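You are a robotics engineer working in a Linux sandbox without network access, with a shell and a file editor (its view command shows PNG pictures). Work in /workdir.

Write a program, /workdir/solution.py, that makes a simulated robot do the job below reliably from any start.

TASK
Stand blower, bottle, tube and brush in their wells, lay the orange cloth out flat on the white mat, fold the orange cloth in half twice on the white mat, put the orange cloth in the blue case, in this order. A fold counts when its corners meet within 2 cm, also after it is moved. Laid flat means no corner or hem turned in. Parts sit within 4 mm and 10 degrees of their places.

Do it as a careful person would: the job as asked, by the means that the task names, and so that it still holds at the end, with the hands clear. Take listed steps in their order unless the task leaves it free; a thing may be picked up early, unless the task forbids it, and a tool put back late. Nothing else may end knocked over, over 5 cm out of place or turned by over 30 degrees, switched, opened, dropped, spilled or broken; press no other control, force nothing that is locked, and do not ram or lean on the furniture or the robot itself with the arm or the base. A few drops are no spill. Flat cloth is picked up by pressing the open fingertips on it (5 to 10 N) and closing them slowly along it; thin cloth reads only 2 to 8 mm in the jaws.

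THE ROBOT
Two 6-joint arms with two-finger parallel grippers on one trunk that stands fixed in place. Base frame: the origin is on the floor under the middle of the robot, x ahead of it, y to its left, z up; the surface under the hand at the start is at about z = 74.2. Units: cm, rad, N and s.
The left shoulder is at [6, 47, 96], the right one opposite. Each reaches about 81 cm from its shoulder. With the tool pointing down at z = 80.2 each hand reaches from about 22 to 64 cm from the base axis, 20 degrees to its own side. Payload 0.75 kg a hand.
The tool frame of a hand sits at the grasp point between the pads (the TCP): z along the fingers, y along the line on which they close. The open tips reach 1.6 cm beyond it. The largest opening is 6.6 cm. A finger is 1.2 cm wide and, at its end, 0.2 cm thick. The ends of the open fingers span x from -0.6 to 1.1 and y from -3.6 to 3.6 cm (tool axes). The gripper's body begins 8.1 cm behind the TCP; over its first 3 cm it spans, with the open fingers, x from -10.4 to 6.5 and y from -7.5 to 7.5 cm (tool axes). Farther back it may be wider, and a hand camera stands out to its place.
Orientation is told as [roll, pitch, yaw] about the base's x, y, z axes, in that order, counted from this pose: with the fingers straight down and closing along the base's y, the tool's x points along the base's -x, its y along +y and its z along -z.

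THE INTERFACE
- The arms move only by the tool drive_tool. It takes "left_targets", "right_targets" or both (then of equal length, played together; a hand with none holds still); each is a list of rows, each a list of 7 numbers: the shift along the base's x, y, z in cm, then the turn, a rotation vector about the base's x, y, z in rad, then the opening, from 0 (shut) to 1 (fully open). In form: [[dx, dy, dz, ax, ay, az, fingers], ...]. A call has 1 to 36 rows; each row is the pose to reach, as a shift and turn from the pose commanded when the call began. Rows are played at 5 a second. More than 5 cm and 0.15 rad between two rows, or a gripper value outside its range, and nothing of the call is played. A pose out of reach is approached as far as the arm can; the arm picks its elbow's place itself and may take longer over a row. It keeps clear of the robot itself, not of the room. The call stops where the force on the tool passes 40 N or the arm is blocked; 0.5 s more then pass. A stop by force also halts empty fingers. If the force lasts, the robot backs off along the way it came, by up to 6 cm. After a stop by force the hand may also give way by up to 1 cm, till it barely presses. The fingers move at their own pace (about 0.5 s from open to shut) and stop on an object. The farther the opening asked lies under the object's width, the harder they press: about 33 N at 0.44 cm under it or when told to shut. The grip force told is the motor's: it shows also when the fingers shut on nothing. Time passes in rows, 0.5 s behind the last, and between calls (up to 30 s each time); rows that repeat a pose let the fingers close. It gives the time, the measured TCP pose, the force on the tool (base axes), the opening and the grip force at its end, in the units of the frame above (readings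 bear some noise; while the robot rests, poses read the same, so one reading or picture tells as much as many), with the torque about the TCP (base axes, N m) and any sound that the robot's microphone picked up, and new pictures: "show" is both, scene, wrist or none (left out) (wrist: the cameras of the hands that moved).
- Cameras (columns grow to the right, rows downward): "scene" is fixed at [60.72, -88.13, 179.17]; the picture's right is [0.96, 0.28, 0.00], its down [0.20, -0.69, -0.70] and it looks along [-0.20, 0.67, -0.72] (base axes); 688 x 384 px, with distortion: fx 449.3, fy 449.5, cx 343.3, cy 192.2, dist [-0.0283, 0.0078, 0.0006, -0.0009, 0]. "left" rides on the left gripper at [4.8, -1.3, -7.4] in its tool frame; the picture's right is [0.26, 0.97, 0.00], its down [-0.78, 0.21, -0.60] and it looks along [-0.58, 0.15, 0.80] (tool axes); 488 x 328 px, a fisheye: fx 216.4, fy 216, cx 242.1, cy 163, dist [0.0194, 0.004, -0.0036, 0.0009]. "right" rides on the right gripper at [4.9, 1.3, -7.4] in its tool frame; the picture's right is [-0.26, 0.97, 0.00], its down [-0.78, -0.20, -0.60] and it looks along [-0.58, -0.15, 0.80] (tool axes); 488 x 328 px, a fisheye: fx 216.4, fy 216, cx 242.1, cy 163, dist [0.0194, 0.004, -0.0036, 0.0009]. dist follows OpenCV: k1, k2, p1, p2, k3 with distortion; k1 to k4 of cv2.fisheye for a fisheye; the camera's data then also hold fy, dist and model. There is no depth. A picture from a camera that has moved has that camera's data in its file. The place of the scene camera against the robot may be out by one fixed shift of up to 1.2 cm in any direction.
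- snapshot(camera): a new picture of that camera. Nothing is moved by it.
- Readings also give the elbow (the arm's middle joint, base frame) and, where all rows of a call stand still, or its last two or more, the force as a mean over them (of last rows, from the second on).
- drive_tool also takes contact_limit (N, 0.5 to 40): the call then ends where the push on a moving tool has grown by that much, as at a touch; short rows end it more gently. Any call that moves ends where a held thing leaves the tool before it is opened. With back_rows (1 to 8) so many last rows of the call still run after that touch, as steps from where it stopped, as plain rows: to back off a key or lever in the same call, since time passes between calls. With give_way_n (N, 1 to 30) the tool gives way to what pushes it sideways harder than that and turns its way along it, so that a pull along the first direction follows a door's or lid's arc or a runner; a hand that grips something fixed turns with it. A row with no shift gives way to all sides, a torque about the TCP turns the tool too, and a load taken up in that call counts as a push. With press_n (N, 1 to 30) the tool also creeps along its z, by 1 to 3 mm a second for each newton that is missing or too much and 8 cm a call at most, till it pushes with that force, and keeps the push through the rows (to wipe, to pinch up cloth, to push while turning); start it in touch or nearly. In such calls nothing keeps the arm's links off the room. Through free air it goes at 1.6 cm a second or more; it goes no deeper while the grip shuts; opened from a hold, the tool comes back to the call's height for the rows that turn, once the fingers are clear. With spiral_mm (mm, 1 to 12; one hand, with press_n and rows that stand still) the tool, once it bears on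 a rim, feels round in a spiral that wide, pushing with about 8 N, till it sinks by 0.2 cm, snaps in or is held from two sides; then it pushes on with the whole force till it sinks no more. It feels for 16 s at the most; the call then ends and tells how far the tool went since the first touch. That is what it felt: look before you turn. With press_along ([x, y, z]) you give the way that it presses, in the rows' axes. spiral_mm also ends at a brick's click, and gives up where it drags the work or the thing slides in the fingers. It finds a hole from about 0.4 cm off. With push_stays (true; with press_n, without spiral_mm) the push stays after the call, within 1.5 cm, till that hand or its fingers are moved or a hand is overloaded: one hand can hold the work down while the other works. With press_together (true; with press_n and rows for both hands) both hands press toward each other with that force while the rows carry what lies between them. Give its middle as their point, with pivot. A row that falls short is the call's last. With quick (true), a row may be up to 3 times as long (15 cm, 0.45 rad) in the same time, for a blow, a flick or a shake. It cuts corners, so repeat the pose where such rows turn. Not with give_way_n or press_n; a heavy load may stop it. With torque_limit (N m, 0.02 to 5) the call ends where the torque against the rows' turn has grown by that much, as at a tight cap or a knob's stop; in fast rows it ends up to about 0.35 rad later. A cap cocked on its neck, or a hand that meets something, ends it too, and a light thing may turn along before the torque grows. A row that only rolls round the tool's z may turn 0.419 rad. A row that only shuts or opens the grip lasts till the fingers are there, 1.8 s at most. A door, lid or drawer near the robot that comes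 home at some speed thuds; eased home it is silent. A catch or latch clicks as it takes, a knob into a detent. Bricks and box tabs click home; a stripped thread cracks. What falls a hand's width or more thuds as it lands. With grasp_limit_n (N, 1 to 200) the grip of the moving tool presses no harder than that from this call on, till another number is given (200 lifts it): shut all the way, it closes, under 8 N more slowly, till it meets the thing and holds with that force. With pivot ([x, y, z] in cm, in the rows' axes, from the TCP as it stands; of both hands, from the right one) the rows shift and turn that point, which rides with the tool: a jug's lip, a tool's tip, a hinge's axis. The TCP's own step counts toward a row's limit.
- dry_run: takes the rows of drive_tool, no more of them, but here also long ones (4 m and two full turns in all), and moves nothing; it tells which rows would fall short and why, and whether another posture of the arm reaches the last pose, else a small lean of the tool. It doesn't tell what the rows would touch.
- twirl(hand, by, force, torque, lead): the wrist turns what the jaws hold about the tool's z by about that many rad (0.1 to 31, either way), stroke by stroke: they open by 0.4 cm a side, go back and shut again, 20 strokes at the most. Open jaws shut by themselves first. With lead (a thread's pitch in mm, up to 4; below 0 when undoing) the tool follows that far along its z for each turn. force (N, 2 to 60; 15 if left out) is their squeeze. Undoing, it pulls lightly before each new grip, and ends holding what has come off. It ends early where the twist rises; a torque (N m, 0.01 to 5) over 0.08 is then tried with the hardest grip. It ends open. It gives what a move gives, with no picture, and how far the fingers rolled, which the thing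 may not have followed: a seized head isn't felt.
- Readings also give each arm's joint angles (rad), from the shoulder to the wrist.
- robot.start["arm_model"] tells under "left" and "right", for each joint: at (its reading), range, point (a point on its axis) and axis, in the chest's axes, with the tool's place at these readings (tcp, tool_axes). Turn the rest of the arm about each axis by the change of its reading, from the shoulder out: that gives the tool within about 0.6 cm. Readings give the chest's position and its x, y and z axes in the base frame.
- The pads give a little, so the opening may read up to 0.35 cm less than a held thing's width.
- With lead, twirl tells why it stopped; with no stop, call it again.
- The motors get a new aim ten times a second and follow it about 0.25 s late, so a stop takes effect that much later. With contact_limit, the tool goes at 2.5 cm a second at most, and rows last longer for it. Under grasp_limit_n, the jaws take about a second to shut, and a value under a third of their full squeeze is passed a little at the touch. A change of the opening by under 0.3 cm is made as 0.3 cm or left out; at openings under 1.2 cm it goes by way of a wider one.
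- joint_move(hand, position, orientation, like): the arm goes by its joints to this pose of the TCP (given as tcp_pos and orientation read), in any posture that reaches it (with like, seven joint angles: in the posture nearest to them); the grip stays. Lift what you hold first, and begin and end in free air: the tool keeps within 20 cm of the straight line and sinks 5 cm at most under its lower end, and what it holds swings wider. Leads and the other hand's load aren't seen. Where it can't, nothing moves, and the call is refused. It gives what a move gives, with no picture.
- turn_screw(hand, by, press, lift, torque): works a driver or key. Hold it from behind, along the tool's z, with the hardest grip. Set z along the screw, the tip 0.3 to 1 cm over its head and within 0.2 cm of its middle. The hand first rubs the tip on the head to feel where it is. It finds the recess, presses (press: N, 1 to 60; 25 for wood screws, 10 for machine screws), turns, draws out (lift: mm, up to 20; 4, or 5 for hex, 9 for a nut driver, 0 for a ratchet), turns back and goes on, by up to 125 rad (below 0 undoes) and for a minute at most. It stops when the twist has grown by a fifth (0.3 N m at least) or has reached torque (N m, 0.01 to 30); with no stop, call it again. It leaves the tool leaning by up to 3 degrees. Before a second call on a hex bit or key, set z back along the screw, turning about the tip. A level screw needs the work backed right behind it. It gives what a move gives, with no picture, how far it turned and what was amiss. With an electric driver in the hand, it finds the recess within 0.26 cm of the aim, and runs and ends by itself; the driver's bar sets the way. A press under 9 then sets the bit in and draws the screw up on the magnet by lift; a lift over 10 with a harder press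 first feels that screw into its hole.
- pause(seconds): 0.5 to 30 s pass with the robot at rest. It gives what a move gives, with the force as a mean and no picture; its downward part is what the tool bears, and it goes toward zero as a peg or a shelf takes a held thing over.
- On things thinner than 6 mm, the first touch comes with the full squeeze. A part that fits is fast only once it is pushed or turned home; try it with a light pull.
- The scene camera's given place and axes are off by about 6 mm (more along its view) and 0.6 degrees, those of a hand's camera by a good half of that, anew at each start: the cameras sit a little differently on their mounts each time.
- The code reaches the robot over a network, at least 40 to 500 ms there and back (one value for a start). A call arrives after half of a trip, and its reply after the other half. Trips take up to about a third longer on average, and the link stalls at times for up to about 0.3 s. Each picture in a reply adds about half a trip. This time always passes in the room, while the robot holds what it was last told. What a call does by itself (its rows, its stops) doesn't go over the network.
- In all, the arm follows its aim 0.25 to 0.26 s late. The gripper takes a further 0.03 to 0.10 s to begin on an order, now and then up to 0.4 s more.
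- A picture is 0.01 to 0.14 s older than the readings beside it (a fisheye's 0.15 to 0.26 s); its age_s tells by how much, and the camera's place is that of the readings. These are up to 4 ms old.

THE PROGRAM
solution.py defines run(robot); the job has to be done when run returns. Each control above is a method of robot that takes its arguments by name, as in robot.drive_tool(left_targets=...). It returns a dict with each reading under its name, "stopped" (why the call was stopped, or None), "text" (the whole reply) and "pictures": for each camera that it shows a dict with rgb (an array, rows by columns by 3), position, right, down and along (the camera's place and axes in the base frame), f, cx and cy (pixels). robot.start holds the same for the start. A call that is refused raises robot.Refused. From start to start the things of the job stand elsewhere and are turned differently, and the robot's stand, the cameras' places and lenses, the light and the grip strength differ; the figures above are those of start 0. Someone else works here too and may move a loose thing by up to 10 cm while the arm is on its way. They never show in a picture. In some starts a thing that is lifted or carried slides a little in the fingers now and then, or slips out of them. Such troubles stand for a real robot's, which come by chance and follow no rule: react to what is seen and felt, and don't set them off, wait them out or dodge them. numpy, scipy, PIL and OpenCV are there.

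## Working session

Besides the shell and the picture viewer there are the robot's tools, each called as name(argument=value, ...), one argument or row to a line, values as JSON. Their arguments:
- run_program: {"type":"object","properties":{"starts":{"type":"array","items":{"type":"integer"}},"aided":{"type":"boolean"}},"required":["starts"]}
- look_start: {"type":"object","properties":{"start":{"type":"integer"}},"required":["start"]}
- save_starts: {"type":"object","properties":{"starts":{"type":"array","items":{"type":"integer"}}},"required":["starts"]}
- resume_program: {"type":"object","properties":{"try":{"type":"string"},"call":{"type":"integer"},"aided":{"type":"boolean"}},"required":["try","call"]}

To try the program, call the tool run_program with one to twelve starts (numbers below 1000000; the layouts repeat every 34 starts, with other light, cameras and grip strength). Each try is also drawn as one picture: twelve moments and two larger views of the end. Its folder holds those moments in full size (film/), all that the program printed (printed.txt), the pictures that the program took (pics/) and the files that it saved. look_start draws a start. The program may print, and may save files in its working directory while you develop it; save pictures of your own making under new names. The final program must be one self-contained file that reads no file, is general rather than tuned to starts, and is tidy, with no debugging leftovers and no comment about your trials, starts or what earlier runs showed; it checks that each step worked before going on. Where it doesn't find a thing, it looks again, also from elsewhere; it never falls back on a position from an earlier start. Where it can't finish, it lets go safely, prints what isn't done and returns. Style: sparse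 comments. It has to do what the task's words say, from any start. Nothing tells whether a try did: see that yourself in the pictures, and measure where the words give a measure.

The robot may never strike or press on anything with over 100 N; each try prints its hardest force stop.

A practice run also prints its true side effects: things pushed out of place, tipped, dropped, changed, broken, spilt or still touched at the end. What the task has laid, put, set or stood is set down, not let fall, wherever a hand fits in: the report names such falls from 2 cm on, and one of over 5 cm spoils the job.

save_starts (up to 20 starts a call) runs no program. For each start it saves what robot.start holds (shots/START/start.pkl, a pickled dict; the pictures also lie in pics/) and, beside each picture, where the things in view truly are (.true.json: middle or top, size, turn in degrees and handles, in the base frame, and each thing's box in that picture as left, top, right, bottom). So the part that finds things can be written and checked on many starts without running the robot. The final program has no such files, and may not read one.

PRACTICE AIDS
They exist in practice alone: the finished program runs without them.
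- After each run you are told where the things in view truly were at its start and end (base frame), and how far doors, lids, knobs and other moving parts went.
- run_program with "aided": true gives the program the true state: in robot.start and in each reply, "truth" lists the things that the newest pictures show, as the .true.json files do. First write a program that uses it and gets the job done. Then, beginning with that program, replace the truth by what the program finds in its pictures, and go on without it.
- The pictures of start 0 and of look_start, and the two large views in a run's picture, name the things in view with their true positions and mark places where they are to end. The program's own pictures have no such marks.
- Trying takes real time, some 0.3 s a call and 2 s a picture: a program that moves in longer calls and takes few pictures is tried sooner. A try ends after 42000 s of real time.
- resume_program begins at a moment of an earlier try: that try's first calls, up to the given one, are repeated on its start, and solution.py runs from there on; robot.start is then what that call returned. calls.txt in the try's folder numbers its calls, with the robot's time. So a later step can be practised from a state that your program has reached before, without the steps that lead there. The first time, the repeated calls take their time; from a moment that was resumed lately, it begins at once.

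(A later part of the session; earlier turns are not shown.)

```bash
cd /workdir; cat src/e_outline.py src/g_fold.py; cat dev.py; cat full.py cloth.py both.py
```

```text
# ---------------------------------------------------------------- seeing cloth

SIDE = 29.8
# after no, one and two folds: least and most area, shortest and longest sides, deepest dent
SHAPES = ((815, 920, (28.0, 31.5), 1.0),
          (390, 470, ([13.2, 28, 13.2, 28], [15.9, 31, 15.9, 31]), 1.3),
          (180, 245, (12.8, 16.1), 1.5))


def warmth(rgb):
    return (rgb[..., 0] - rgb[..., 1]) / (rgb.sum(-1) + 20)


class Vertex:
    """A place where the outline turns sharply; it may be a corner of the cloth or only the end of a fold."""

    def __init__(self, outline, index):
        self.index = index
        self.point = outline.at(index)
        self.ways, self.runs, lines, bends = [], [], [], []
        for sense in (1, -1):
            points = outline.at(index + sense * np.arange(3, 14))
            way = np.linalg.svd(points - points.mean(0))[2][0]
            way *= np.sign(way @ (points[-1] - points[0]))
            self.ways.append(way)
            lines.append(points.mean(0))
            bends.append(np.abs(cross(way, points - points.mean(0))).max())
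            self.runs.append(outline.straight_run(index, sense))
        self.angle = np.arccos(np.clip(self.ways[0] @ self.ways[1], -1, 1))
        self.outward = -unit(self.ways[0] + self.ways[1])
        tip = lines[0] + self.ways[0] * cross(lines[1] - lines[0], self.ways[1]) / (cross(*self.ways) + 1e-6)
        self.blunt, self.bend = norm(tip - self.point), max(bends)
        self.score = np.exp(-((self.angle - np.pi / 2) / 0.3) ** 2 - (self.blunt / 0.8) ** 2 - (self.bend / 0.25) ** 2)


class Outline:
    """The outline of the cloth on the table, counterclockwise, as some pictures agree on it."""

    STEP = 0.25

    def __init__(self, views, centre):
        self.views = views
        self.grid = Grid(centre, 42, 0.14)
        cloth, bare = np.any([self.cover(view) for view in views], 0)
        mask = cv2.morphologyEx((cloth & ~bare).astype(np.uint8), cv2.MORPH_CLOSE, np.ones((3, 3)))
        contours = cv2.findContours(mask, cv2.RETR_EXTERNAL, cv2.CHAIN_APPROX_NONE)[0]
        self.area = max(map(cv2.contourArea, contours), default=0) * self.grid.step**2
        if self.area < 50:
            raise Lost("the cloth is not in sight")
        contour = max(contours, key=cv2.contourArea)
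        self.mask = cv2.drawContours(np.zeros_like(mask), [contour], -1, 1, -1) > 0
        self.centre = at_height(self.grid.xy[self.mask].mean(0), MAT_Z)
        self.whole = np.sum(ndimage.binary_dilation(self.mask, iterations=2) & ~cloth & ~bare) < 25
        points = ndimage.gaussian_filter1d(self.grid.origin + self.grid.step * contour[:, 0, ::-1], 1.2, axis=0, mode="wrap")
        if cross(points, np.roll(points, -1, 0)).sum() < 0:
            points = points[::-1]
        length = np.r_[0, np.cumsum(norm(np.diff(points, axis=0)))]
        self.points = at_height(np.c_[[np.interp(np.arange(0, length[-1], self.STEP), length, c) for c in points.T]].T, MAT_Z)
        ahead, behind = (unit(np.roll(self.points, shift, 0) - self.points) for shift in (-7, 7))
        sharpness = np.where(cross(ahead, behind) > 0, (ahead * behind).sum(1), -1)
        peaks = (sharpness > -0.8) & (sharpness == ndimage.maximum_filter1d(sharpness, 13, mode="wrap"))
        self.vertices = [Vertex(self, index) for index in np.flatnonzero(peaks)]

    def cover(self, view):
        """Where the picture shows cloth, and where it shows that there is none."""
        rgb = self.grid.draw(view, view.colours(), MAT_Z + 0.1)
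        warm = warmth(rgb) > 0.085
        return warm, ~warm & ((rgb.max(-1) > 85) | (greenness(rgb) > 0.06))

    def moved_in(self, view):
        return np.sum(ndimage.binary_erosion(self.mask, iterations=9) & self.cover(view)[1]) * self.grid.step**2 > 14

    def at(self, index):
        return self.points[index % len(self.points)]

    def straight_run(self, index, sense):
        """For how many steps from this point on the outline stays about straight."""
        points = self.at(index + sense * np.arange(int(SIDE / self.STEP) + 4))
        for count in range(8, len(points), 2):
            chord = points[count] - points[0]
            if np.abs(cross(unit(chord), points[:count] - points[0])).max() > 0.3 + 0.03 * norm(chord):
                break
        return count - 2

    def depth(self, points):
        """How far points lie inside the outline."""
        contour = self.points[:, :2].astype(np.float32)
        return np.array([cv2.pointPolygonTest(contour, (float(x), float(y)), True) for x, y, _ in np.atleast_2d(points)])

    def quad(self, yaw=0.0):
        """Where straight lines fitted to the four sides meet, counterclockwise from the near right."""
        corners = at_height(cv2.boxPoints(cv2.minAreaRect(self.points[:, :2].astype(np.float32))), MAT_Z)
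        middle = corners.mean(0)
        corners = np.array(sorted(corners, key=lambda corner: wrap(bearing(corner - middle) - yaw)))
        for _ in range(2):
            lines = []
            for a, b in zip(corners, np.roll(corners, -1, 0)):
                share, inside = (self.points - a) @ (b - a) / norm(b - a) ** 2, cross(unit(b - a), self.points - a)
                near = self.points[(np.abs(share - 0.5) < 0.42) & (inside < 4)]
                if len(near) < 8:
                    return corners
                fit = cv2.fitLine(near[:, :2].astype(np.float32), cv2.DIST_L1, 0, 0.01, 0.01).ravel()
                lines.append((at_height(fit[2:], MAT_Z), at_height(fit[:2], 0.0)))
            corners = np.array([p + u * cross(q - p, v) / (cross(u, v) + 1e-6) for (p, u), (q, v) in zip(lines[-1:] + lines, lines)])
        return corners

    def sides(self):
        """The lengths of the right, far, left and near side."""
        return norm(np.roll(self.quad(), -1, 0) - self.quad())

    def yaw(self):
        near_right, far_right, far_left, near_left = self.quad()
        return bearing(far_right + far_left - near_right - near_left)

    def dents(self):
        """How far the outline falls short of its four corners, and of its sides at the most."""
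        corners = self.quad()
        along = np.vstack([np.linspace(a, b, 21)[2:-2] for a, b in zip(corners, np.roll(corners, -1, 0))])
        return -self.depth(corners), -self.depth(along).min()

    def is_folded(self, times):
        """Whether this is the outline of the whole cloth, a half or a quarter of it, with nothing turned in or standing out."""
        least, most, (short, long), dent = SHAPES[times]
        sides, (corners, along) = self.sides(), self.dents()
        return (self.whole and least < self.area < most and corners.max() < dent and along < dent + 0.3
                and np.all(sides > short) and np.all(sides < long))


# ---------------------------------------------------------------- folding the cloth and putting it away

HANDY = np.array([44.0, 4.5])  # a place within easy reach of both hands
SLANT = 0.6  # the second fold is laid down turned by this much, which suits the reach of both


class Folder(Spreader):
    """A fold is made by hanging the cloth from its middle line and laying it down, which lines the halves up by itself."""

    def first_fold(self, outline):
        near_right, far_right, far_left, near_left = outline.quad()
        middles = (near_left + far_left) / 2, (near_right + far_right) / 2
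        across, way = unit(middles[0] - middles[1]), self.mat.R[:, 0]
        grips = {arm: Grip(middle - 2 * arm.side * across, bearing(across) - arm.side * np.pi / 2, 4.0) for arm, middle in zip(self.arms, middles)}
        if not all(self.can_take(arm, grip) for arm, grip in grips.items()):
            raise OutOfReach("the cloth's sides are out of reach")
        self.pinch(grips)
        first = (self.left.tip + self.right.tip) / 2
        end = self.mat.point(*np.clip(self.mat.local(HANDY), (-4.6, -3.3), (10, 3.3)))
        offsets = {arm: 0.98 * at_height(arm.tip - first, 0.0) for arm in grips}
        turn = wrap(bearing(self.mat.R[:, 1]) - bearing(across))

        def along(*places, **options):
            self.draw({arm: [(at_height(point, MAT_Z + z) + rot(UP * share * turn) @ offsets[arm], grip.closing + share * turn)
                             for point, z, share in places] for arm, grip in grips.items()}, step=1.5, **options)

        self.cloth_at = end - 5 * way
        along((first, 17, 0), (end - 20 * way, 17, 1), rest=4)
        rel(self, "  hang")  #D
        along(*[(end - back * way, z, 1) for back, z in ((18.4, 14), (14, 11), (4, 4), (0, 1.1))])
        rel(self, "  down")  #D
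        self.release(dict.fromkeys(grips, 4 * way))

    def raise_ridge(self, point, along):
        """Fingers that close only part of the way push both layers up into a ridge that stays; gives how far it has shifted."""
        grip = Grip(point, bearing(along), 6.5)
        arm = next((arm for arm in self.arms if self.can_take(arm, grip)), None)
        if not arm:
            raise OutOfReach("the cloth's middle is out of reach")
        self.touch_down({arm: grip}, 9)
        o0 = truth(self, "cloth") and cc(self)  #D
        self.bear_down({arm: [(np.zeros(3), width / FULL_OPEN) for width in (5.7, 5.0, 4.2, 3.5, 2.7, 2.7)]}, 9, grasp_limit_n=200)
        shift = (arm.tip - grip.point) @ along * along
        self.go(arm, (arm.pose[0] + 7 * UP, arm.pose[1]), step=1.5)
        log(" ridge", arm.name, shift, o0 is not None and (cc(self) - o0) @ along)  #D
        return shift

    def second_fold(self, outline):
        """The hands take the ends of a ridge by its flanks, the right one leaning in over the hems."""
        near_right, far_right, far_left, near_left = outline.quad()
        near, far = (near_left + near_right) / 2, (far_left + far_right) / 2
        along = unit(near_left + far_left - near_right - far_right)
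        inward, closing = np.cross(along, UP), bearing(along)
        shift = self.raise_ridge(near + 5.5 * inward, along)
        points = {self.left: far - 1.8 * inward + 0.6 * shift, self.right: near + 2.8 * inward + shift}
        leans = {self.right: 0.6 * inward}
        self.move({arm: [arm.hand(point + 10 * UP, closing, leans.get(arm, np.zeros(3)))] for arm, point in points.items()},
                  dict.fromkeys(points, 4.6 / FULL_OPEN), step=3)
        for height in (3, 1.4, 0.7):
            self.trace({arm: [(point + height * UP, closing)] for arm, point in points.items()}, step=1.0, leans=leans)
        wide(self, "open", self.right); o0 = truth(self, "cloth") and cc(self)  #D
        self.fingers(dict.fromkeys(points, 0.0), rows=5, grasp_limit_n=200)
        self.call("pause", seconds=0.5)
        log(" shut", [(a.opening, a.tip - p) for a, p in points.items()], o0 is not None and (cc(self) - o0) @ along); wide(self, "shut", self.right)  #D
        turned = self.mat.yaw + SLANT
        way = heading(turned - np.pi / 2)
        end = self.mat.point(*np.clip(self.mat.local(HANDY), (-0.5, -4), (6, 4)))
        offsets = {arm: 0.98 * rot(UP * (turned - bearing(inward))) @ (point - points[self.left]) for arm, point in points.items()}
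        self.cloth_at = end - 5 * way + offsets[self.right] / 2
        self.draw({arm: [(point + 16 * UP, closing)] for arm, point in points.items()}, step=1.5, leans=leans)
        leans = {self.right: 0.6 * heading(turned)}

        def lay(*places, **options):
            self.draw({arm: [(end - back * way + z * UP + offset, turned + np.pi / 2) for back, z in places]
                       for arm, offset in offsets.items()}, step=1.5, leans=leans, **options)

        lay((22, 17), rest=4)
        rel(self, "hang"); snap(self, "hang", self.right)  #D
        lay((20.5, 14), (16, 11), (8, 5), (3, 3.5))
        leans = {self.left: -0.4 * way, self.right: leans[self.right] - 0.3 * way}
        lay((0, 1.6))
        rel(self, "down"); wide(self, "down", self.right)  #D
        self.release(dict.fromkeys(points, 3 * UP + 2 * way), leans)

    def in_case(self, outline):
        return np.abs(self.case.local(outline.points)[:, :2]).max() < Case.HALF

    def stow(self, outline):
        """The inner finger holds the layers down while the outer one rolls the fold up; the cloth is then drawn in over the wall."""
        arm, back = self.right, self.case.R[:, 1]
        near_right, far_right, far_left, near_left = outline.quad(self.mat.yaw + SLANT)
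        inward = unit(near_left + far_left - near_right - far_right)
        grip = Grip((near_right + far_right) / 2 + 1.6 * inward, bearing(inward), 5.8, 2.9 * inward, slope=0.03)
        if not self.can_take(arm, grip):
            raise OutOfReach("the folded cloth is out of reach")
        self.pinch({arm: grip}, press=5, squeeze=200, thickness=0.25)
        rel(self, "  pinch"); snap(self, "stow", arm)  #D

        def past_wall(*places):
            return {arm: [(self.case.point(0, Case.HALF - way, Case.FLOOR + z), bearing(back)) for way, z in places]}

        self.draw({arm: [(arm.tip + inward + 7.5 * UP, grip.closing)]}, step=1.2)
        rough = Case.guess(self.scene(), self.mat)
        log("  case off", rough and rough.place - self.case.place)  #D
        if rough and norm(rough.centre - self.case.centre) > 2:
            self.place_case(rough)
        self.cloth_at = self.case.point(0, 0, Case.FLOOR)
        self.draw(past_wall((-5, 7.5)), step=1.2); rel(self, "  dragged")  #D
        self.draw(past_wall((0, 8.5), (5, 8), (11, 5.5)), step=1.2)
        rel(self, "  over")  #D
        self.draw(past_wall((15, 2)), step=1.2, leans={arm: 0.5 * back})
        self.release({arm: 2.5 * (UP - back)}, {arm: 0.5 * back})


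import pickle, time, os, glob
np.set_printoptions(suppress=True, linewidth=200, precision=2)
def state_of(c):
    d={k:v for k,v in c.__dict__.items() if k not in ('robot','left','right','arms','reading','holder','outline','packed')}; d['npacked']=[i.name for i in c.packed]
    a=[{k:v for k,v in arm.__dict__.items() if k not in ('rig','sightings','finger_edges')} for arm in c.arms]
    return d,a,{k:v for k,v in c.reading.items() if k!='pictures'}
class U(pickle.Unpickler):
    def find_class(self,m,n):
        return globals()[n] if n in globals() and isinstance(globals()[n],type) else super().find_class(m,n)
def plain(o):
    if isinstance(o,dict): return {k:plain(v) for k,v in o.items()}
    if isinstance(o,(list,tuple)): return type(o)(plain(v) for v in o)
    if type(o).__module__==__name__: return {'__cls':type(o).__name__,**plain(o.__dict__)}
    return o
def unplain(o):
    if isinstance(o,dict):
        d={k:unplain(v) for k,v in o.items()}
        if '__cls' in d:
            x=object.__new__(globals()[d.pop('__cls')]); x.__dict__.update(d); return x
        return d
    if isinstance(o,(list,tuple)): return type(o)(unplain(v) for v in o)
    return o
def dump(o,name): pickle.dump(plain(o),open(name+'.pkl','wb'))
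def load(name): return unplain(pickle.load(open(name if name.endswith('.pkl') else name+'.pkl','rb')))
def checkpoint(c,name):
    dump(state_of(c),name); print('CHECKPOINT',name,'t',c.reading['t'],flush=True)
< truncated lines 271-450 >
...0+164,x0:x0+244],None,fx=2,fy=2,interpolation=cv2.INTER_CUBIC)
        im=im.copy(); cv2.putText(im,f'{len(NOTES)} {tag}',(5,20),0,.6,(255,255,0),2); SNAPS.append(im)
    sheet(SNAPS,"sheet.png",5,.65)
def HOOK(*a): pass
def zoom(c,tag,p,half=60):
    v=c.scene(); u=v.project(p).astype(int); im=cv2.copyMakeBorder(v.rgb,half,half,half,half,0)[u[1]:u[1]+2*half,u[0]:u[0]+2*half]
    im=cv2.resize(im,(328,328),interpolation=cv2.INTER_CUBIC); cv2.putText(im,f'{len(NOTES)} {tag}',(5,20),0,.6,(255,255,0),2); SNAPS.append(im); sheet(SNAPS,"sheet.png",5,.65)
STEP=2.0
def lay_exp(robot,variants,far=1,name='029_start3'):
    e=Exp(robot,f'/workdir/runs/{name}/packed')
    def body(c):
        global STEP
        c.cloth_at=c.mat.point(-2,0)
        for far,kind,how,STEP in variants:
            o=c.see_cloth()
            a,b=[max(o.vertices,key=lambda v:(v.point-o.centre)@[far,s,0]) for s in (1,-1)]
            cg=c.corner_grips
            if kind=='side': c.corner_grips=lambda arm,o,v,t:cg(arm,o,v,np.array([-far,0,0.]))
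            plan=c.lay_plan(o,a,b); c.__dict__.pop('corner_grips',0)
            log('lay',far,kind,how,[g.rank for g in plan[0].values()])
            try: c.lay(*plan,True,how)
            except Lost as ex: log('LOST',ex); c.drop_safely()
        c.see_cloth()
    record(e.c,robot,body)
INSET=(2,3)
def pairs(c):
    if not truth(c,'cloth'): return None
    o=np.array(truth(c,'cloth')['own_corners']); return np.array([norm(o[i]-o[j]) for i,j in ((0,1),(1,2),(2,3),(3,0),(0,2),(1,3))])
def seen(c,h=37):
    o=c.see_cloth(h); log('   sides',o.sides(),*o.dents(),'pairs',pairs(c),ct(c)); return o
def trial(c,arm,point,closing,w,press,rows=6,drift=np.zeros(3),squeeze=200,lift=3,tag='',lean=np.zeros(3),undo=True):
    g=Grip(point,closing,w,drift,lean); assert c.can_take(arm,g)
    c.touch_down({arm:g},press); o0=np.array(truth(c,'cloth')['own_corners']); z=arm.tip[2]; f=arm.force[2]; t0=c.reading['t']
    sh=np.r_[np.linspace(0,1,rows+1)[1:],1]
    st=c.bear_down({arm:[(s*g.drift,(1-s)*arm.grip) for s in sh]},press,grasp_limit_n=squeeze); a=arm.opening
    if a>.3: c.bear_down({arm:[(np.zeros(3),0.)]*4},press)
    b=arm.opening; o1=np.array(truth(c,'cloth')['own_corners']); t1=c.reading['t']
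    c.go(arm,(arm.pose[0]+lift*UP,arm.pose[1]),step=1)
    log('TRIAL',tag,'w',w,'F',press,'rows',rows,'z',z,'f',f,'open',a,b,arm.opening,st,'dt',t1-t0,'moved',(o1-o0)@heading(closing))
    snap(c,f'{tag} F{press} w{w} o{arm.opening}',arm)
    if undo:
        c.go(arm,(arm.pose[0]-(lift-.6)*UP,arm.pose[1]),step=1); c.unpinch({arm:g})
    return g
def close(c,arm,p,tag,swings=(0,),h=13):
    for sw in swings:
        pose=c.viewpoint(arm,p,h,sw,.45,.3)
        if pose is None: continue
        c.rise(arm,82); c.go(arm,pose,grip=1.0,step=3,rest=2); v=c.look(arm); u=v.project(p).astype(int)
        im=cv2.copyMakeBorder(v.rgb,100,100,100,100,0)[u[1]:u[1]+200,u[0]:u[0]+200]; im=cv2.resize(im,(488,488),interpolation=cv2.INTER_CUBIC)
        cv2.putText(im,tag,(5,20),0,.6,(0,0,255),2); SNAPS.append(im); sheet(SNAPS,"sheet.png",5,.65)
def stroke(c,lines,press=2,closing=None,w=0.0,rate=.6):
    grips={}
    for a,(p,q) in lines.items():
        for flip in (0,np.pi):
            g=Grip(p,bearing(q-p)+flip,w)
            if abs(c.twist(a,p,g.closing))<1.9 and c.can_take(a,g): grips[a]=g; break
    log('stroke gap',len(grips)==2 and hands_gap(*[g.pose for g in grips.values()]))
    c.touch_down(grips,press); n=int(max(norm(q-p) for p,q in lines.values())/rate)
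    st=c.bear_down({a:[((q-p)*s,a.grip) for s in np.r_[np.linspace(0,1,n+1)[1:],1]] for a,(p,q) in lines.items()},press)
    log(' stroked',st,[(a.tip-lines[a][1],a.force) for a in lines],ct(c))
    c.move({a:[(a.pose[0]+6*UP,a.pose[1])] for a in lines},step=1.5)
def corners_log(c,tag):
    log(tag,ct(c),'pairs',pairs(c),[a.opening for a in c.arms])
def cc(c):
    t=truth(c,'cloth'); return np.array(t['own_corners'])+getattr(c,'off',0)
def eye(c,arm,p,yaw,dist=9,h=3.5,lean=.75):
    R=attitude(yaw,lean); tip=at_height(p-dist*heading(yaw),MAT_Z+h); pose=(tip-R@TIP,R)
    c.go(arm,(pose[0]+8*UP,R),pose,grip=1.0,step=3)
def edge_trial(c,arm,edge,inward,f,slope,press=5,gap=1.0,lift=7,flip=False,lean=np.zeros(3),squeeze=200):
    w=f+gap; s=-1 if flip else 1
    g=Grip(edge+(f-w/2)*inward,bearing(s*inward),w,w/2*inward,lean,s*slope); assert c.can_take(arm,g)
    o0=cc(c); c.pinch({arm:g},press,squeeze,0.0); o1=cc(c); a=arm.opening; snap(c,f'f{f} s{slope}',arm)
    c.trace({arm:[(arm.tip+lift*UP+.3*lift*inward,g.closing)]},step=1.2,leans={arm:lean}); o2=cc(c)
    log('EDGE',arm.name,'f',f,'slope',slope,'F',press,'open',a,arm.opening,c.reading[arm.name+'_grasp_force'],'\n   z',o2[:,2]-MAT_Z,'moved',(o1-o0)@inward,'from tip',norm(o2-arm.tip),pairs(c)); snap(c,'up',arm)
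    c.trace({arm:[(g.point+g.drift+.6*UP,g.closing)]},step=1.2,leans={arm:lean})
    c.release({arm:-(f+1)*inward},{arm:lean}); corners_log(c,'  back')
def prows(c,arm,poses,grips,press=None):
    # rows as relative tool poses from the present one
    p0,R0=arm.pose
    rows=[[*map(float,p-p0),*map(float,rotvec(R@R0.T)),float(g)] for (p,R),g in zip(poses,grips)]
    k=dict(press_n=press,press_along=[0,0,-1]) if press else {}
    arm.grip=grips[-1]
    return c.call('drive_tool',**{arm.name+'_targets':rows},grasp_limit_n=200,**k)['stopped']
def finger_pose(point,R,sign,w):
    # pose with the finger on the side sign of tool y at point
    return point-R@(TIP+[0,sign*w/2,0]),R
def grip_trial(c,arm,kind,edge,inward,flip,idx,f=4,slope=.05,press=5,lift=7,push=3):
    s=-1 if flip else 1; o0=cc(c); cl=bearing(s*inward); ax=np.cross(inward,UP)
    if kind=='edge':
        w=min(6.6,f+1); g=Grip(edge+(f-w/2)*inward,cl,w,w/2*inward,slope=s*slope); assert c.can_take(arm,g); c.pinch({arm:g},press,200,0.0)
    if kind=='top':
        w=f; g=Grip(edge+(.8+w/2)*inward,cl,w,w/2*inward,slope=s*slope); assert c.can_take(arm,g); c.pinch({arm:g},press,200,0.0); f=f+.8
    if kind=='arc':
        w=f+1; g=Grip(edge+(f-w/2)*inward,cl,w,w/2*inward,slope=s*slope); assert c.can_take(arm,g); c.touch_down({arm:g},press)
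        c.bear_down({arm:[(x/2*inward,(w-x)/6.6) for x in (.6,1.2,1.7,1.7)]},press); w-=1.7
        p,R=arm.pose; inner=p+R@(TIP+[0,s*w/2,0]); sh=np.r_[np.linspace(0,1,7)[1:],1]
        prows(c,arm,[finger_pose(inner,rot(-ax*min(.5,x))@R,s,w*(1-x)) for x in sh],list((1-sh)*w/6.6),press)
    if kind=='scoop':
        w=4.0; R=rot(ax*slope)@attitude(cl-np.pi/2); low=at_height(edge-1.2*inward,MAT_Z)
        c.take_turn(arm); c.go(arm,finger_pose(low+8*UP,R,-s,w),finger_pose(low+.6*UP,R,-s,w),grip=w/6.6); c.land([arm],press)
        log('  landed',arm.pose[0]+arm.pose[1]@(TIP+[0,-s*w/2,0])-low,arm.force)
        c.bear_down({arm:[(x*inward,arm.grip) for x in np.linspace(0,1.2+push,9)[1:]]},press); snap(c,'in',arm); log('  in',cc(c)[idx]-o0[idx])
        p,R=arm.pose; outer=p+R@(TIP+[0,-s*w/2,0]); sh=np.r_[np.linspace(0,1,7)[1:],1]
        prows(c,arm,[finger_pose(outer,rot(-ax*x*.3)@R,-s,w*(1-x)) for x in sh],list((1-sh)*w/6.6),press); f=push
    o1=cc(c); a=arm.opening; snap(c,f'{kind} f{f} s{slope}',arm)
    c.trace({arm:[(arm.tip+lift*UP+.3*lift*inward,cl)]},step=1.2); o2=cc(c)
    log('TRY',kind,arm.name,'f',f,'slope',slope,'F',press,'open',a,arm.opening,c.reading[arm.name+'_grasp_force'],'z',o2[idx,2]-MAT_Z,'moved',(o1-o0)[idx]@inward,'from tip',norm(o2-arm.tip)[idx],'pair',norm(o2[idx[0]]-o2[idx[1]]))
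    c.trace({arm:[(at_height(edge+f*inward,MAT_Z+.6),cl)]},step=1.2)
    c.release({arm:-(f+1)*inward}); log('    back',(cc(c)-o0)[idx].ravel())
class Still:
    def moved_in(s,v): return False
def left_end(c): o=cc(c); return at_height([o[[1,2],0].max()+2,o[[1,2],1].max()],MAT_Z),np.array([0,-1,0.]),True,[1,2]
def right_hem(c): o=cc(c); return at_height([o[[0,3],0].min(),o[[0,3],1].max()+2],MAT_Z),np.array([1,0,0.]),False,[0,3]
def rel(c,tag):
    if not truth(c,'cloth'): return log(tag,[(a.opening,c.reading[a.name+'_grasp_force']) for a in c.arms if a.opening<1.5])
    o=cc(c); m=o.mean(0); p=pairs(c)
    log(tag,'mid',m[:2],' '.join(f'{i}:({a:.1f} {b:.1f} {z:.1f})' for i,(a,b,z) in enumerate(np.c_[(o-m)[:,:2],o[:,2]-MAT_Z])),'pairs',p,[(a.opening,c.reading[a.name+'_grasp_force']) for a in c.arms if a.opening<1.5],'top',truth(c,'cloth')['top_z'])
def big(c,tag,arm):
    im=c.look(arm).rgb[10:260,100:400]; im=cv2.resize(im,None,fx=1.05,fy=1.05,interpolation=cv2.INTER_CUBIC); cv2.putText(im,tag,(5,20),0,.6,(0,0,255),2); SNAPS.append(im); sheet(SNAPS,'sheet.png',5,1)
def snap(c,tag,*arms):
    v=c.scene(); t=truth(c,'cloth'); p=np.array(t['centre']) if t else c.cloth_at
    u=v.project(p).astype(int); im=cv2.copyMakeBorder(v.rgb,100,100,100,100,0)[u[1]+40:u[1]+150,u[0]+35:u[0]+165]
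    im=cv2.resize(im,(315,262),interpolation=cv2.INTER_CUBIC); cv2.putText(im,f'{len(NOTES)} {tag}',(5,20),0,.6,(255,255,0),2); SNAPS.append(im); sheet(SNAPS,"sheet.png",5,1)
    for a in arms: big(c,tag,a)
def two(c,o,hem=2.0,fold=1.2,lean=.45,flip=0,end=1.0,press=9,back=.5,shift=0,low=2.0):
    nr,fr,fl,nl=q=o.quad(); L,R=c.arms
    u=unit(fr+fl-nr-nl); v=np.cross(UP,u); near,far=(nr+nl)/2+shift*v,(fr+fl)/2+shift*v
    G={R:Grip(near+hem*u,bearing(v)+flip*np.pi,6.5,lean=lean*u),L:Grip(far-fold*u,bearing(v),6.5)}
    assert all(c.can_take(a,g) for a,g in G.items())
    log('gap',hands_gap(G[L].pose,G[R].pose),[g.pose[1][:,2] for g in G.values()])
    c.pinch(G,press,200,0); rel(c,'pinch'); snap(c,'pinch',R)
    m=(G[L].point+G[R].point)/2; P={a:m+.98*(g.point-m) for a,g in G.items()}; e=end-m[1]
    def go(*w,b=0,**k): c.draw({a:[(P[a]+y*v+z*UP,g.closing) for y,z in w] for a,g in G.items()},step=1.5,leans={R:lean*u+b*v},**k)
    go((0,8)); rel(c,'up'); snap(c,'up',R)
    go((3,15),(e+17,15.5),rest=4); rel(c,'hang'); snap(c,'hang',R)
    go((e+15.5,12.5),(e+11,9.5),(e+4,4.5)); rel(c,'low')
    go((e,low),b=back); rel(c,'down'); snap(c,'down',R)
    c.release({R:-3*v+2.5*UP,L:-3*v+2.5*UP},{R:lean*u+back*v}); rel(c,'free')
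    c.cloth_at=m+(e+5)*v
    return seen(c,27)
def one(c,o,hem=3.0,shift=0,press=9,top=16,end=-13.5,start=4):
    nr,fr,fl,nl=q=o.quad(); L,R=c.arms
    u=unit(fr+fl-nr-nl); v=np.cross(UP,u); m=(nr+nl)/2+hem*u+shift*v
    g=Grip(m,bearing(v),6.5); assert c.can_take(R,g)
    c.pinch({R:g},press,200,0); rel(c,'pinch'); log(R.tip); snap(c,'pinch',R)
    def go(*w,lean=0,**k): c.draw({R:[(m+y*v+z*UP,g.closing) for y,z in w]},step=1.5,leans={R:lean*v},**k)
    go((0,8),(start,top+4),rest=4); rel(c,'hang'); snap(c,'hang',R)
    go((start-1,top+2),(start-5,top-4),(start-10,8.5),(end+3.5,5)); rel(c,'low'); snap(c,'low')
    go((end,2),lean=.5); rel(c,'down'); snap(c,'down',R)
    c.release({R:-3*v+2.5*UP},{R:.5*v}); rel(c,'free')
    return seen(c,27)
def tiny(c,tag,arm,n=8):
    im=c.look(arm).rgb[40:230,150:340]; im=cv2.resize(im,(197,197),interpolation=cv2.INTER_AREA); cv2.putText(im,tag,(3,14),0,.45,(0,0,255),1); SNAPS.append(im); sheet(SNAPS,'sheet.png',n,1)
def stages(c,arm,point,closing,w=6.5,press=9,rows=2,drift=0,marks=(5.5,4.5,3.5,2.5,1.3,0),slope=0,tag=''):
    v=heading(closing); g=Grip(point,closing,w,drift*w/2*v,slope=slope); assert c.can_take(arm,g)
    c.touch_down({arm:g},press); o0=cc(c); a=w; tr=[]
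    for b in marks:
        sh=np.r_[np.linspace(0,1,rows+1)[1:],1]
        st=c.bear_down({arm:[(s*(a-b)/w*g.drift,(a+(b-a)*s)/6.6) for s in sh]},press,grasp_limit_n=200); a=b
        tr.append(f'{arm.opening:.1f}/{arm.tip[2]-MAT_Z:.2f}/{arm.force[2]:.0f}:'+','.join(f'{x:.1f}' for x in ((cc(c)-o0)[:,1]))); tiny(c,f'{tag} {b}',arm)
    c.call('pause',seconds=1.0); op=arm.opening; o1=cc(c)
    c.trace({arm:[(arm.tip+6*UP,closing)]},step=1.2); o2=cc(c); tiny(c,f'{op} up',arm)
    log('STAGES',tag,'w',w,'F',press,'rows',rows,'open',op,arm.opening,'up',(o2-o0)[:,1],'\n    ',' '.join(tr))
    c.trace({arm:[(g.point+g.drift+.8*UP,closing)]},step=1.2); c.unpinch({arm:g}); tiny(c,'after',arm); log('    back',(cc(c)-o0)[:,:2].ravel())
import json,fcntl
def popq():
    with open('/workdir/queue.json','r+') as f:
        fcntl.flock(f,fcntl.LOCK_EX); q=json.load(f); v=q.pop(0); f.seek(0); f.truncate(); json.dump(q,f)
    return v
def gather(c,arm,g,press,stop,rise,rows=5):
    c.touch_down({arm:g},press); o0=cc(c)
    sh=np.r_[np.linspace(0,1,rows+1)[1:],1]
    c.bear_down({arm:[(np.zeros(3),(g.width+(stop-g.width)*s)/6.6) for s in sh]},press,grasp_limit_n=200)
    log(' half',arm.opening,arm.tip[2]-MAT_Z,arm.force,(cc(c)-o0)[:,1])
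    if stop>0:
        if rise:
            c.trace({arm:[(arm.tip+rise*UP,g.closing)]},step=1); log(' risen',arm.tip[2]-MAT_Z,arm.force,(cc(c)-o0)[:,1])
        c.fingers({arm:0.0},rows=2)
    c.call('pause',seconds=1.0)
    log(' shut',arm.opening,arm.tip[2]-MAT_Z,arm.force,(cc(c)-o0)[:,1]); tiny(c,f'shut {arm.opening}',arm)
    return o0
def topview(c,arm,p,tag,n=8):
    v=c.look_at(arm,p,24); g=Grid(p,13,26/196); im=np.nan_to_num(g.draw(v,v.rgb.astype(np.float32),MAT_Z+.3)).clip(0,255).astype(np.uint8)[::-1,::-1].copy()
    SNAPS.append(im); sheet(SNAPS,'sheet.png',n,1)
def wide(c,tag,arm,n=6):
    im=c.look(arm).rgb[0:250,90:400]; im=cv2.resize(im,(260,210),interpolation=cv2.INTER_AREA); cv2.putText(im,tag,(3,14),0,.45,(0,0,255),1); SNAPS.append(im); sheet(SNAPS,'sheet.png',n,1)
def snap(c,tag,*arms):
    v=c.scene(); t=truth(c,'cloth'); p=np.array(t['centre']) if t else c.cloth_at
    u=v.project(p).astype(int); im=cv2.copyMakeBorder(v.rgb,100,100,100,100,0)[u[1]+45:u[1]+150,u[0]+35:u[0]+165]
    im=cv2.resize(im,(260,210),interpolation=cv2.INTER_CUBIC); cv2.putText(im,f'{len(NOTES)} {tag}',(5,20),0,.6,(255,255,0),2); SNAPS.append(im); sheet(SNAPS,"sheet.png",6,1)
    for a in arms: wide(c,tag,a)
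V={}
ROUNDS=18
def run(robot):
    def body(c):
        try:
            c.calibrate(); c.calibrated=1; c.pack_items()
            c.park(*c.arms); checkpoint(c,'packed'); log('CALL',c.ncalls)
            c.pack_cloth(); c.park(*c.arms); log('DONE',c.reading['t'],c.ncalls)
        except Trouble as e:
            log('FAILED',traceback.format_exc()[-500:]); print('FAILED',e); c.let_go_of_all()
    record(Job,robot,body)
def run(robot):
    e=Exp(robot,'/workdir/runs/NAME/packed')
    def body(c):
        c.pack_cloth(); c.park(*c.arms); log('DONE',c.reading['t'],c.ncalls)
    record(e.c,robot,body)
from lib import *
import sys
d='runs/'+sys.argv[1] if len(sys.argv)>1 else sorted(glob.glob('runs/*'))[-1]; N=[load(f) for f in sorted(glob.glob(d+'/note??.pkl'))]
parts=[]
if N:
    sheet([draw_note(n,0,316,24,label=str(i)) for i,n in enumerate(N)],'v/c.png',5); parts.append(cv2.imread('v/c.png'))
if os.path.exists(d+'/sheet.png') and len(sys.argv)<3: parts.append(cv2.imread(d+'/sheet.png'))
if parts:
    W=max(p.shape[1] for p in parts)
    cv2.imwrite('v/a.png',np.vstack([cv2.copyMakeBorder(x,0,0,0,W-x.shape[1],0) for x in parts]))
L=open(d+'/log.txt').read(); L=L[max(0,L.find('SEEN 0')):]
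if len(sys.argv)<3: print(d); print(''.join(l[:210].rstrip()+'\n' for l in L.splitlines()))
```

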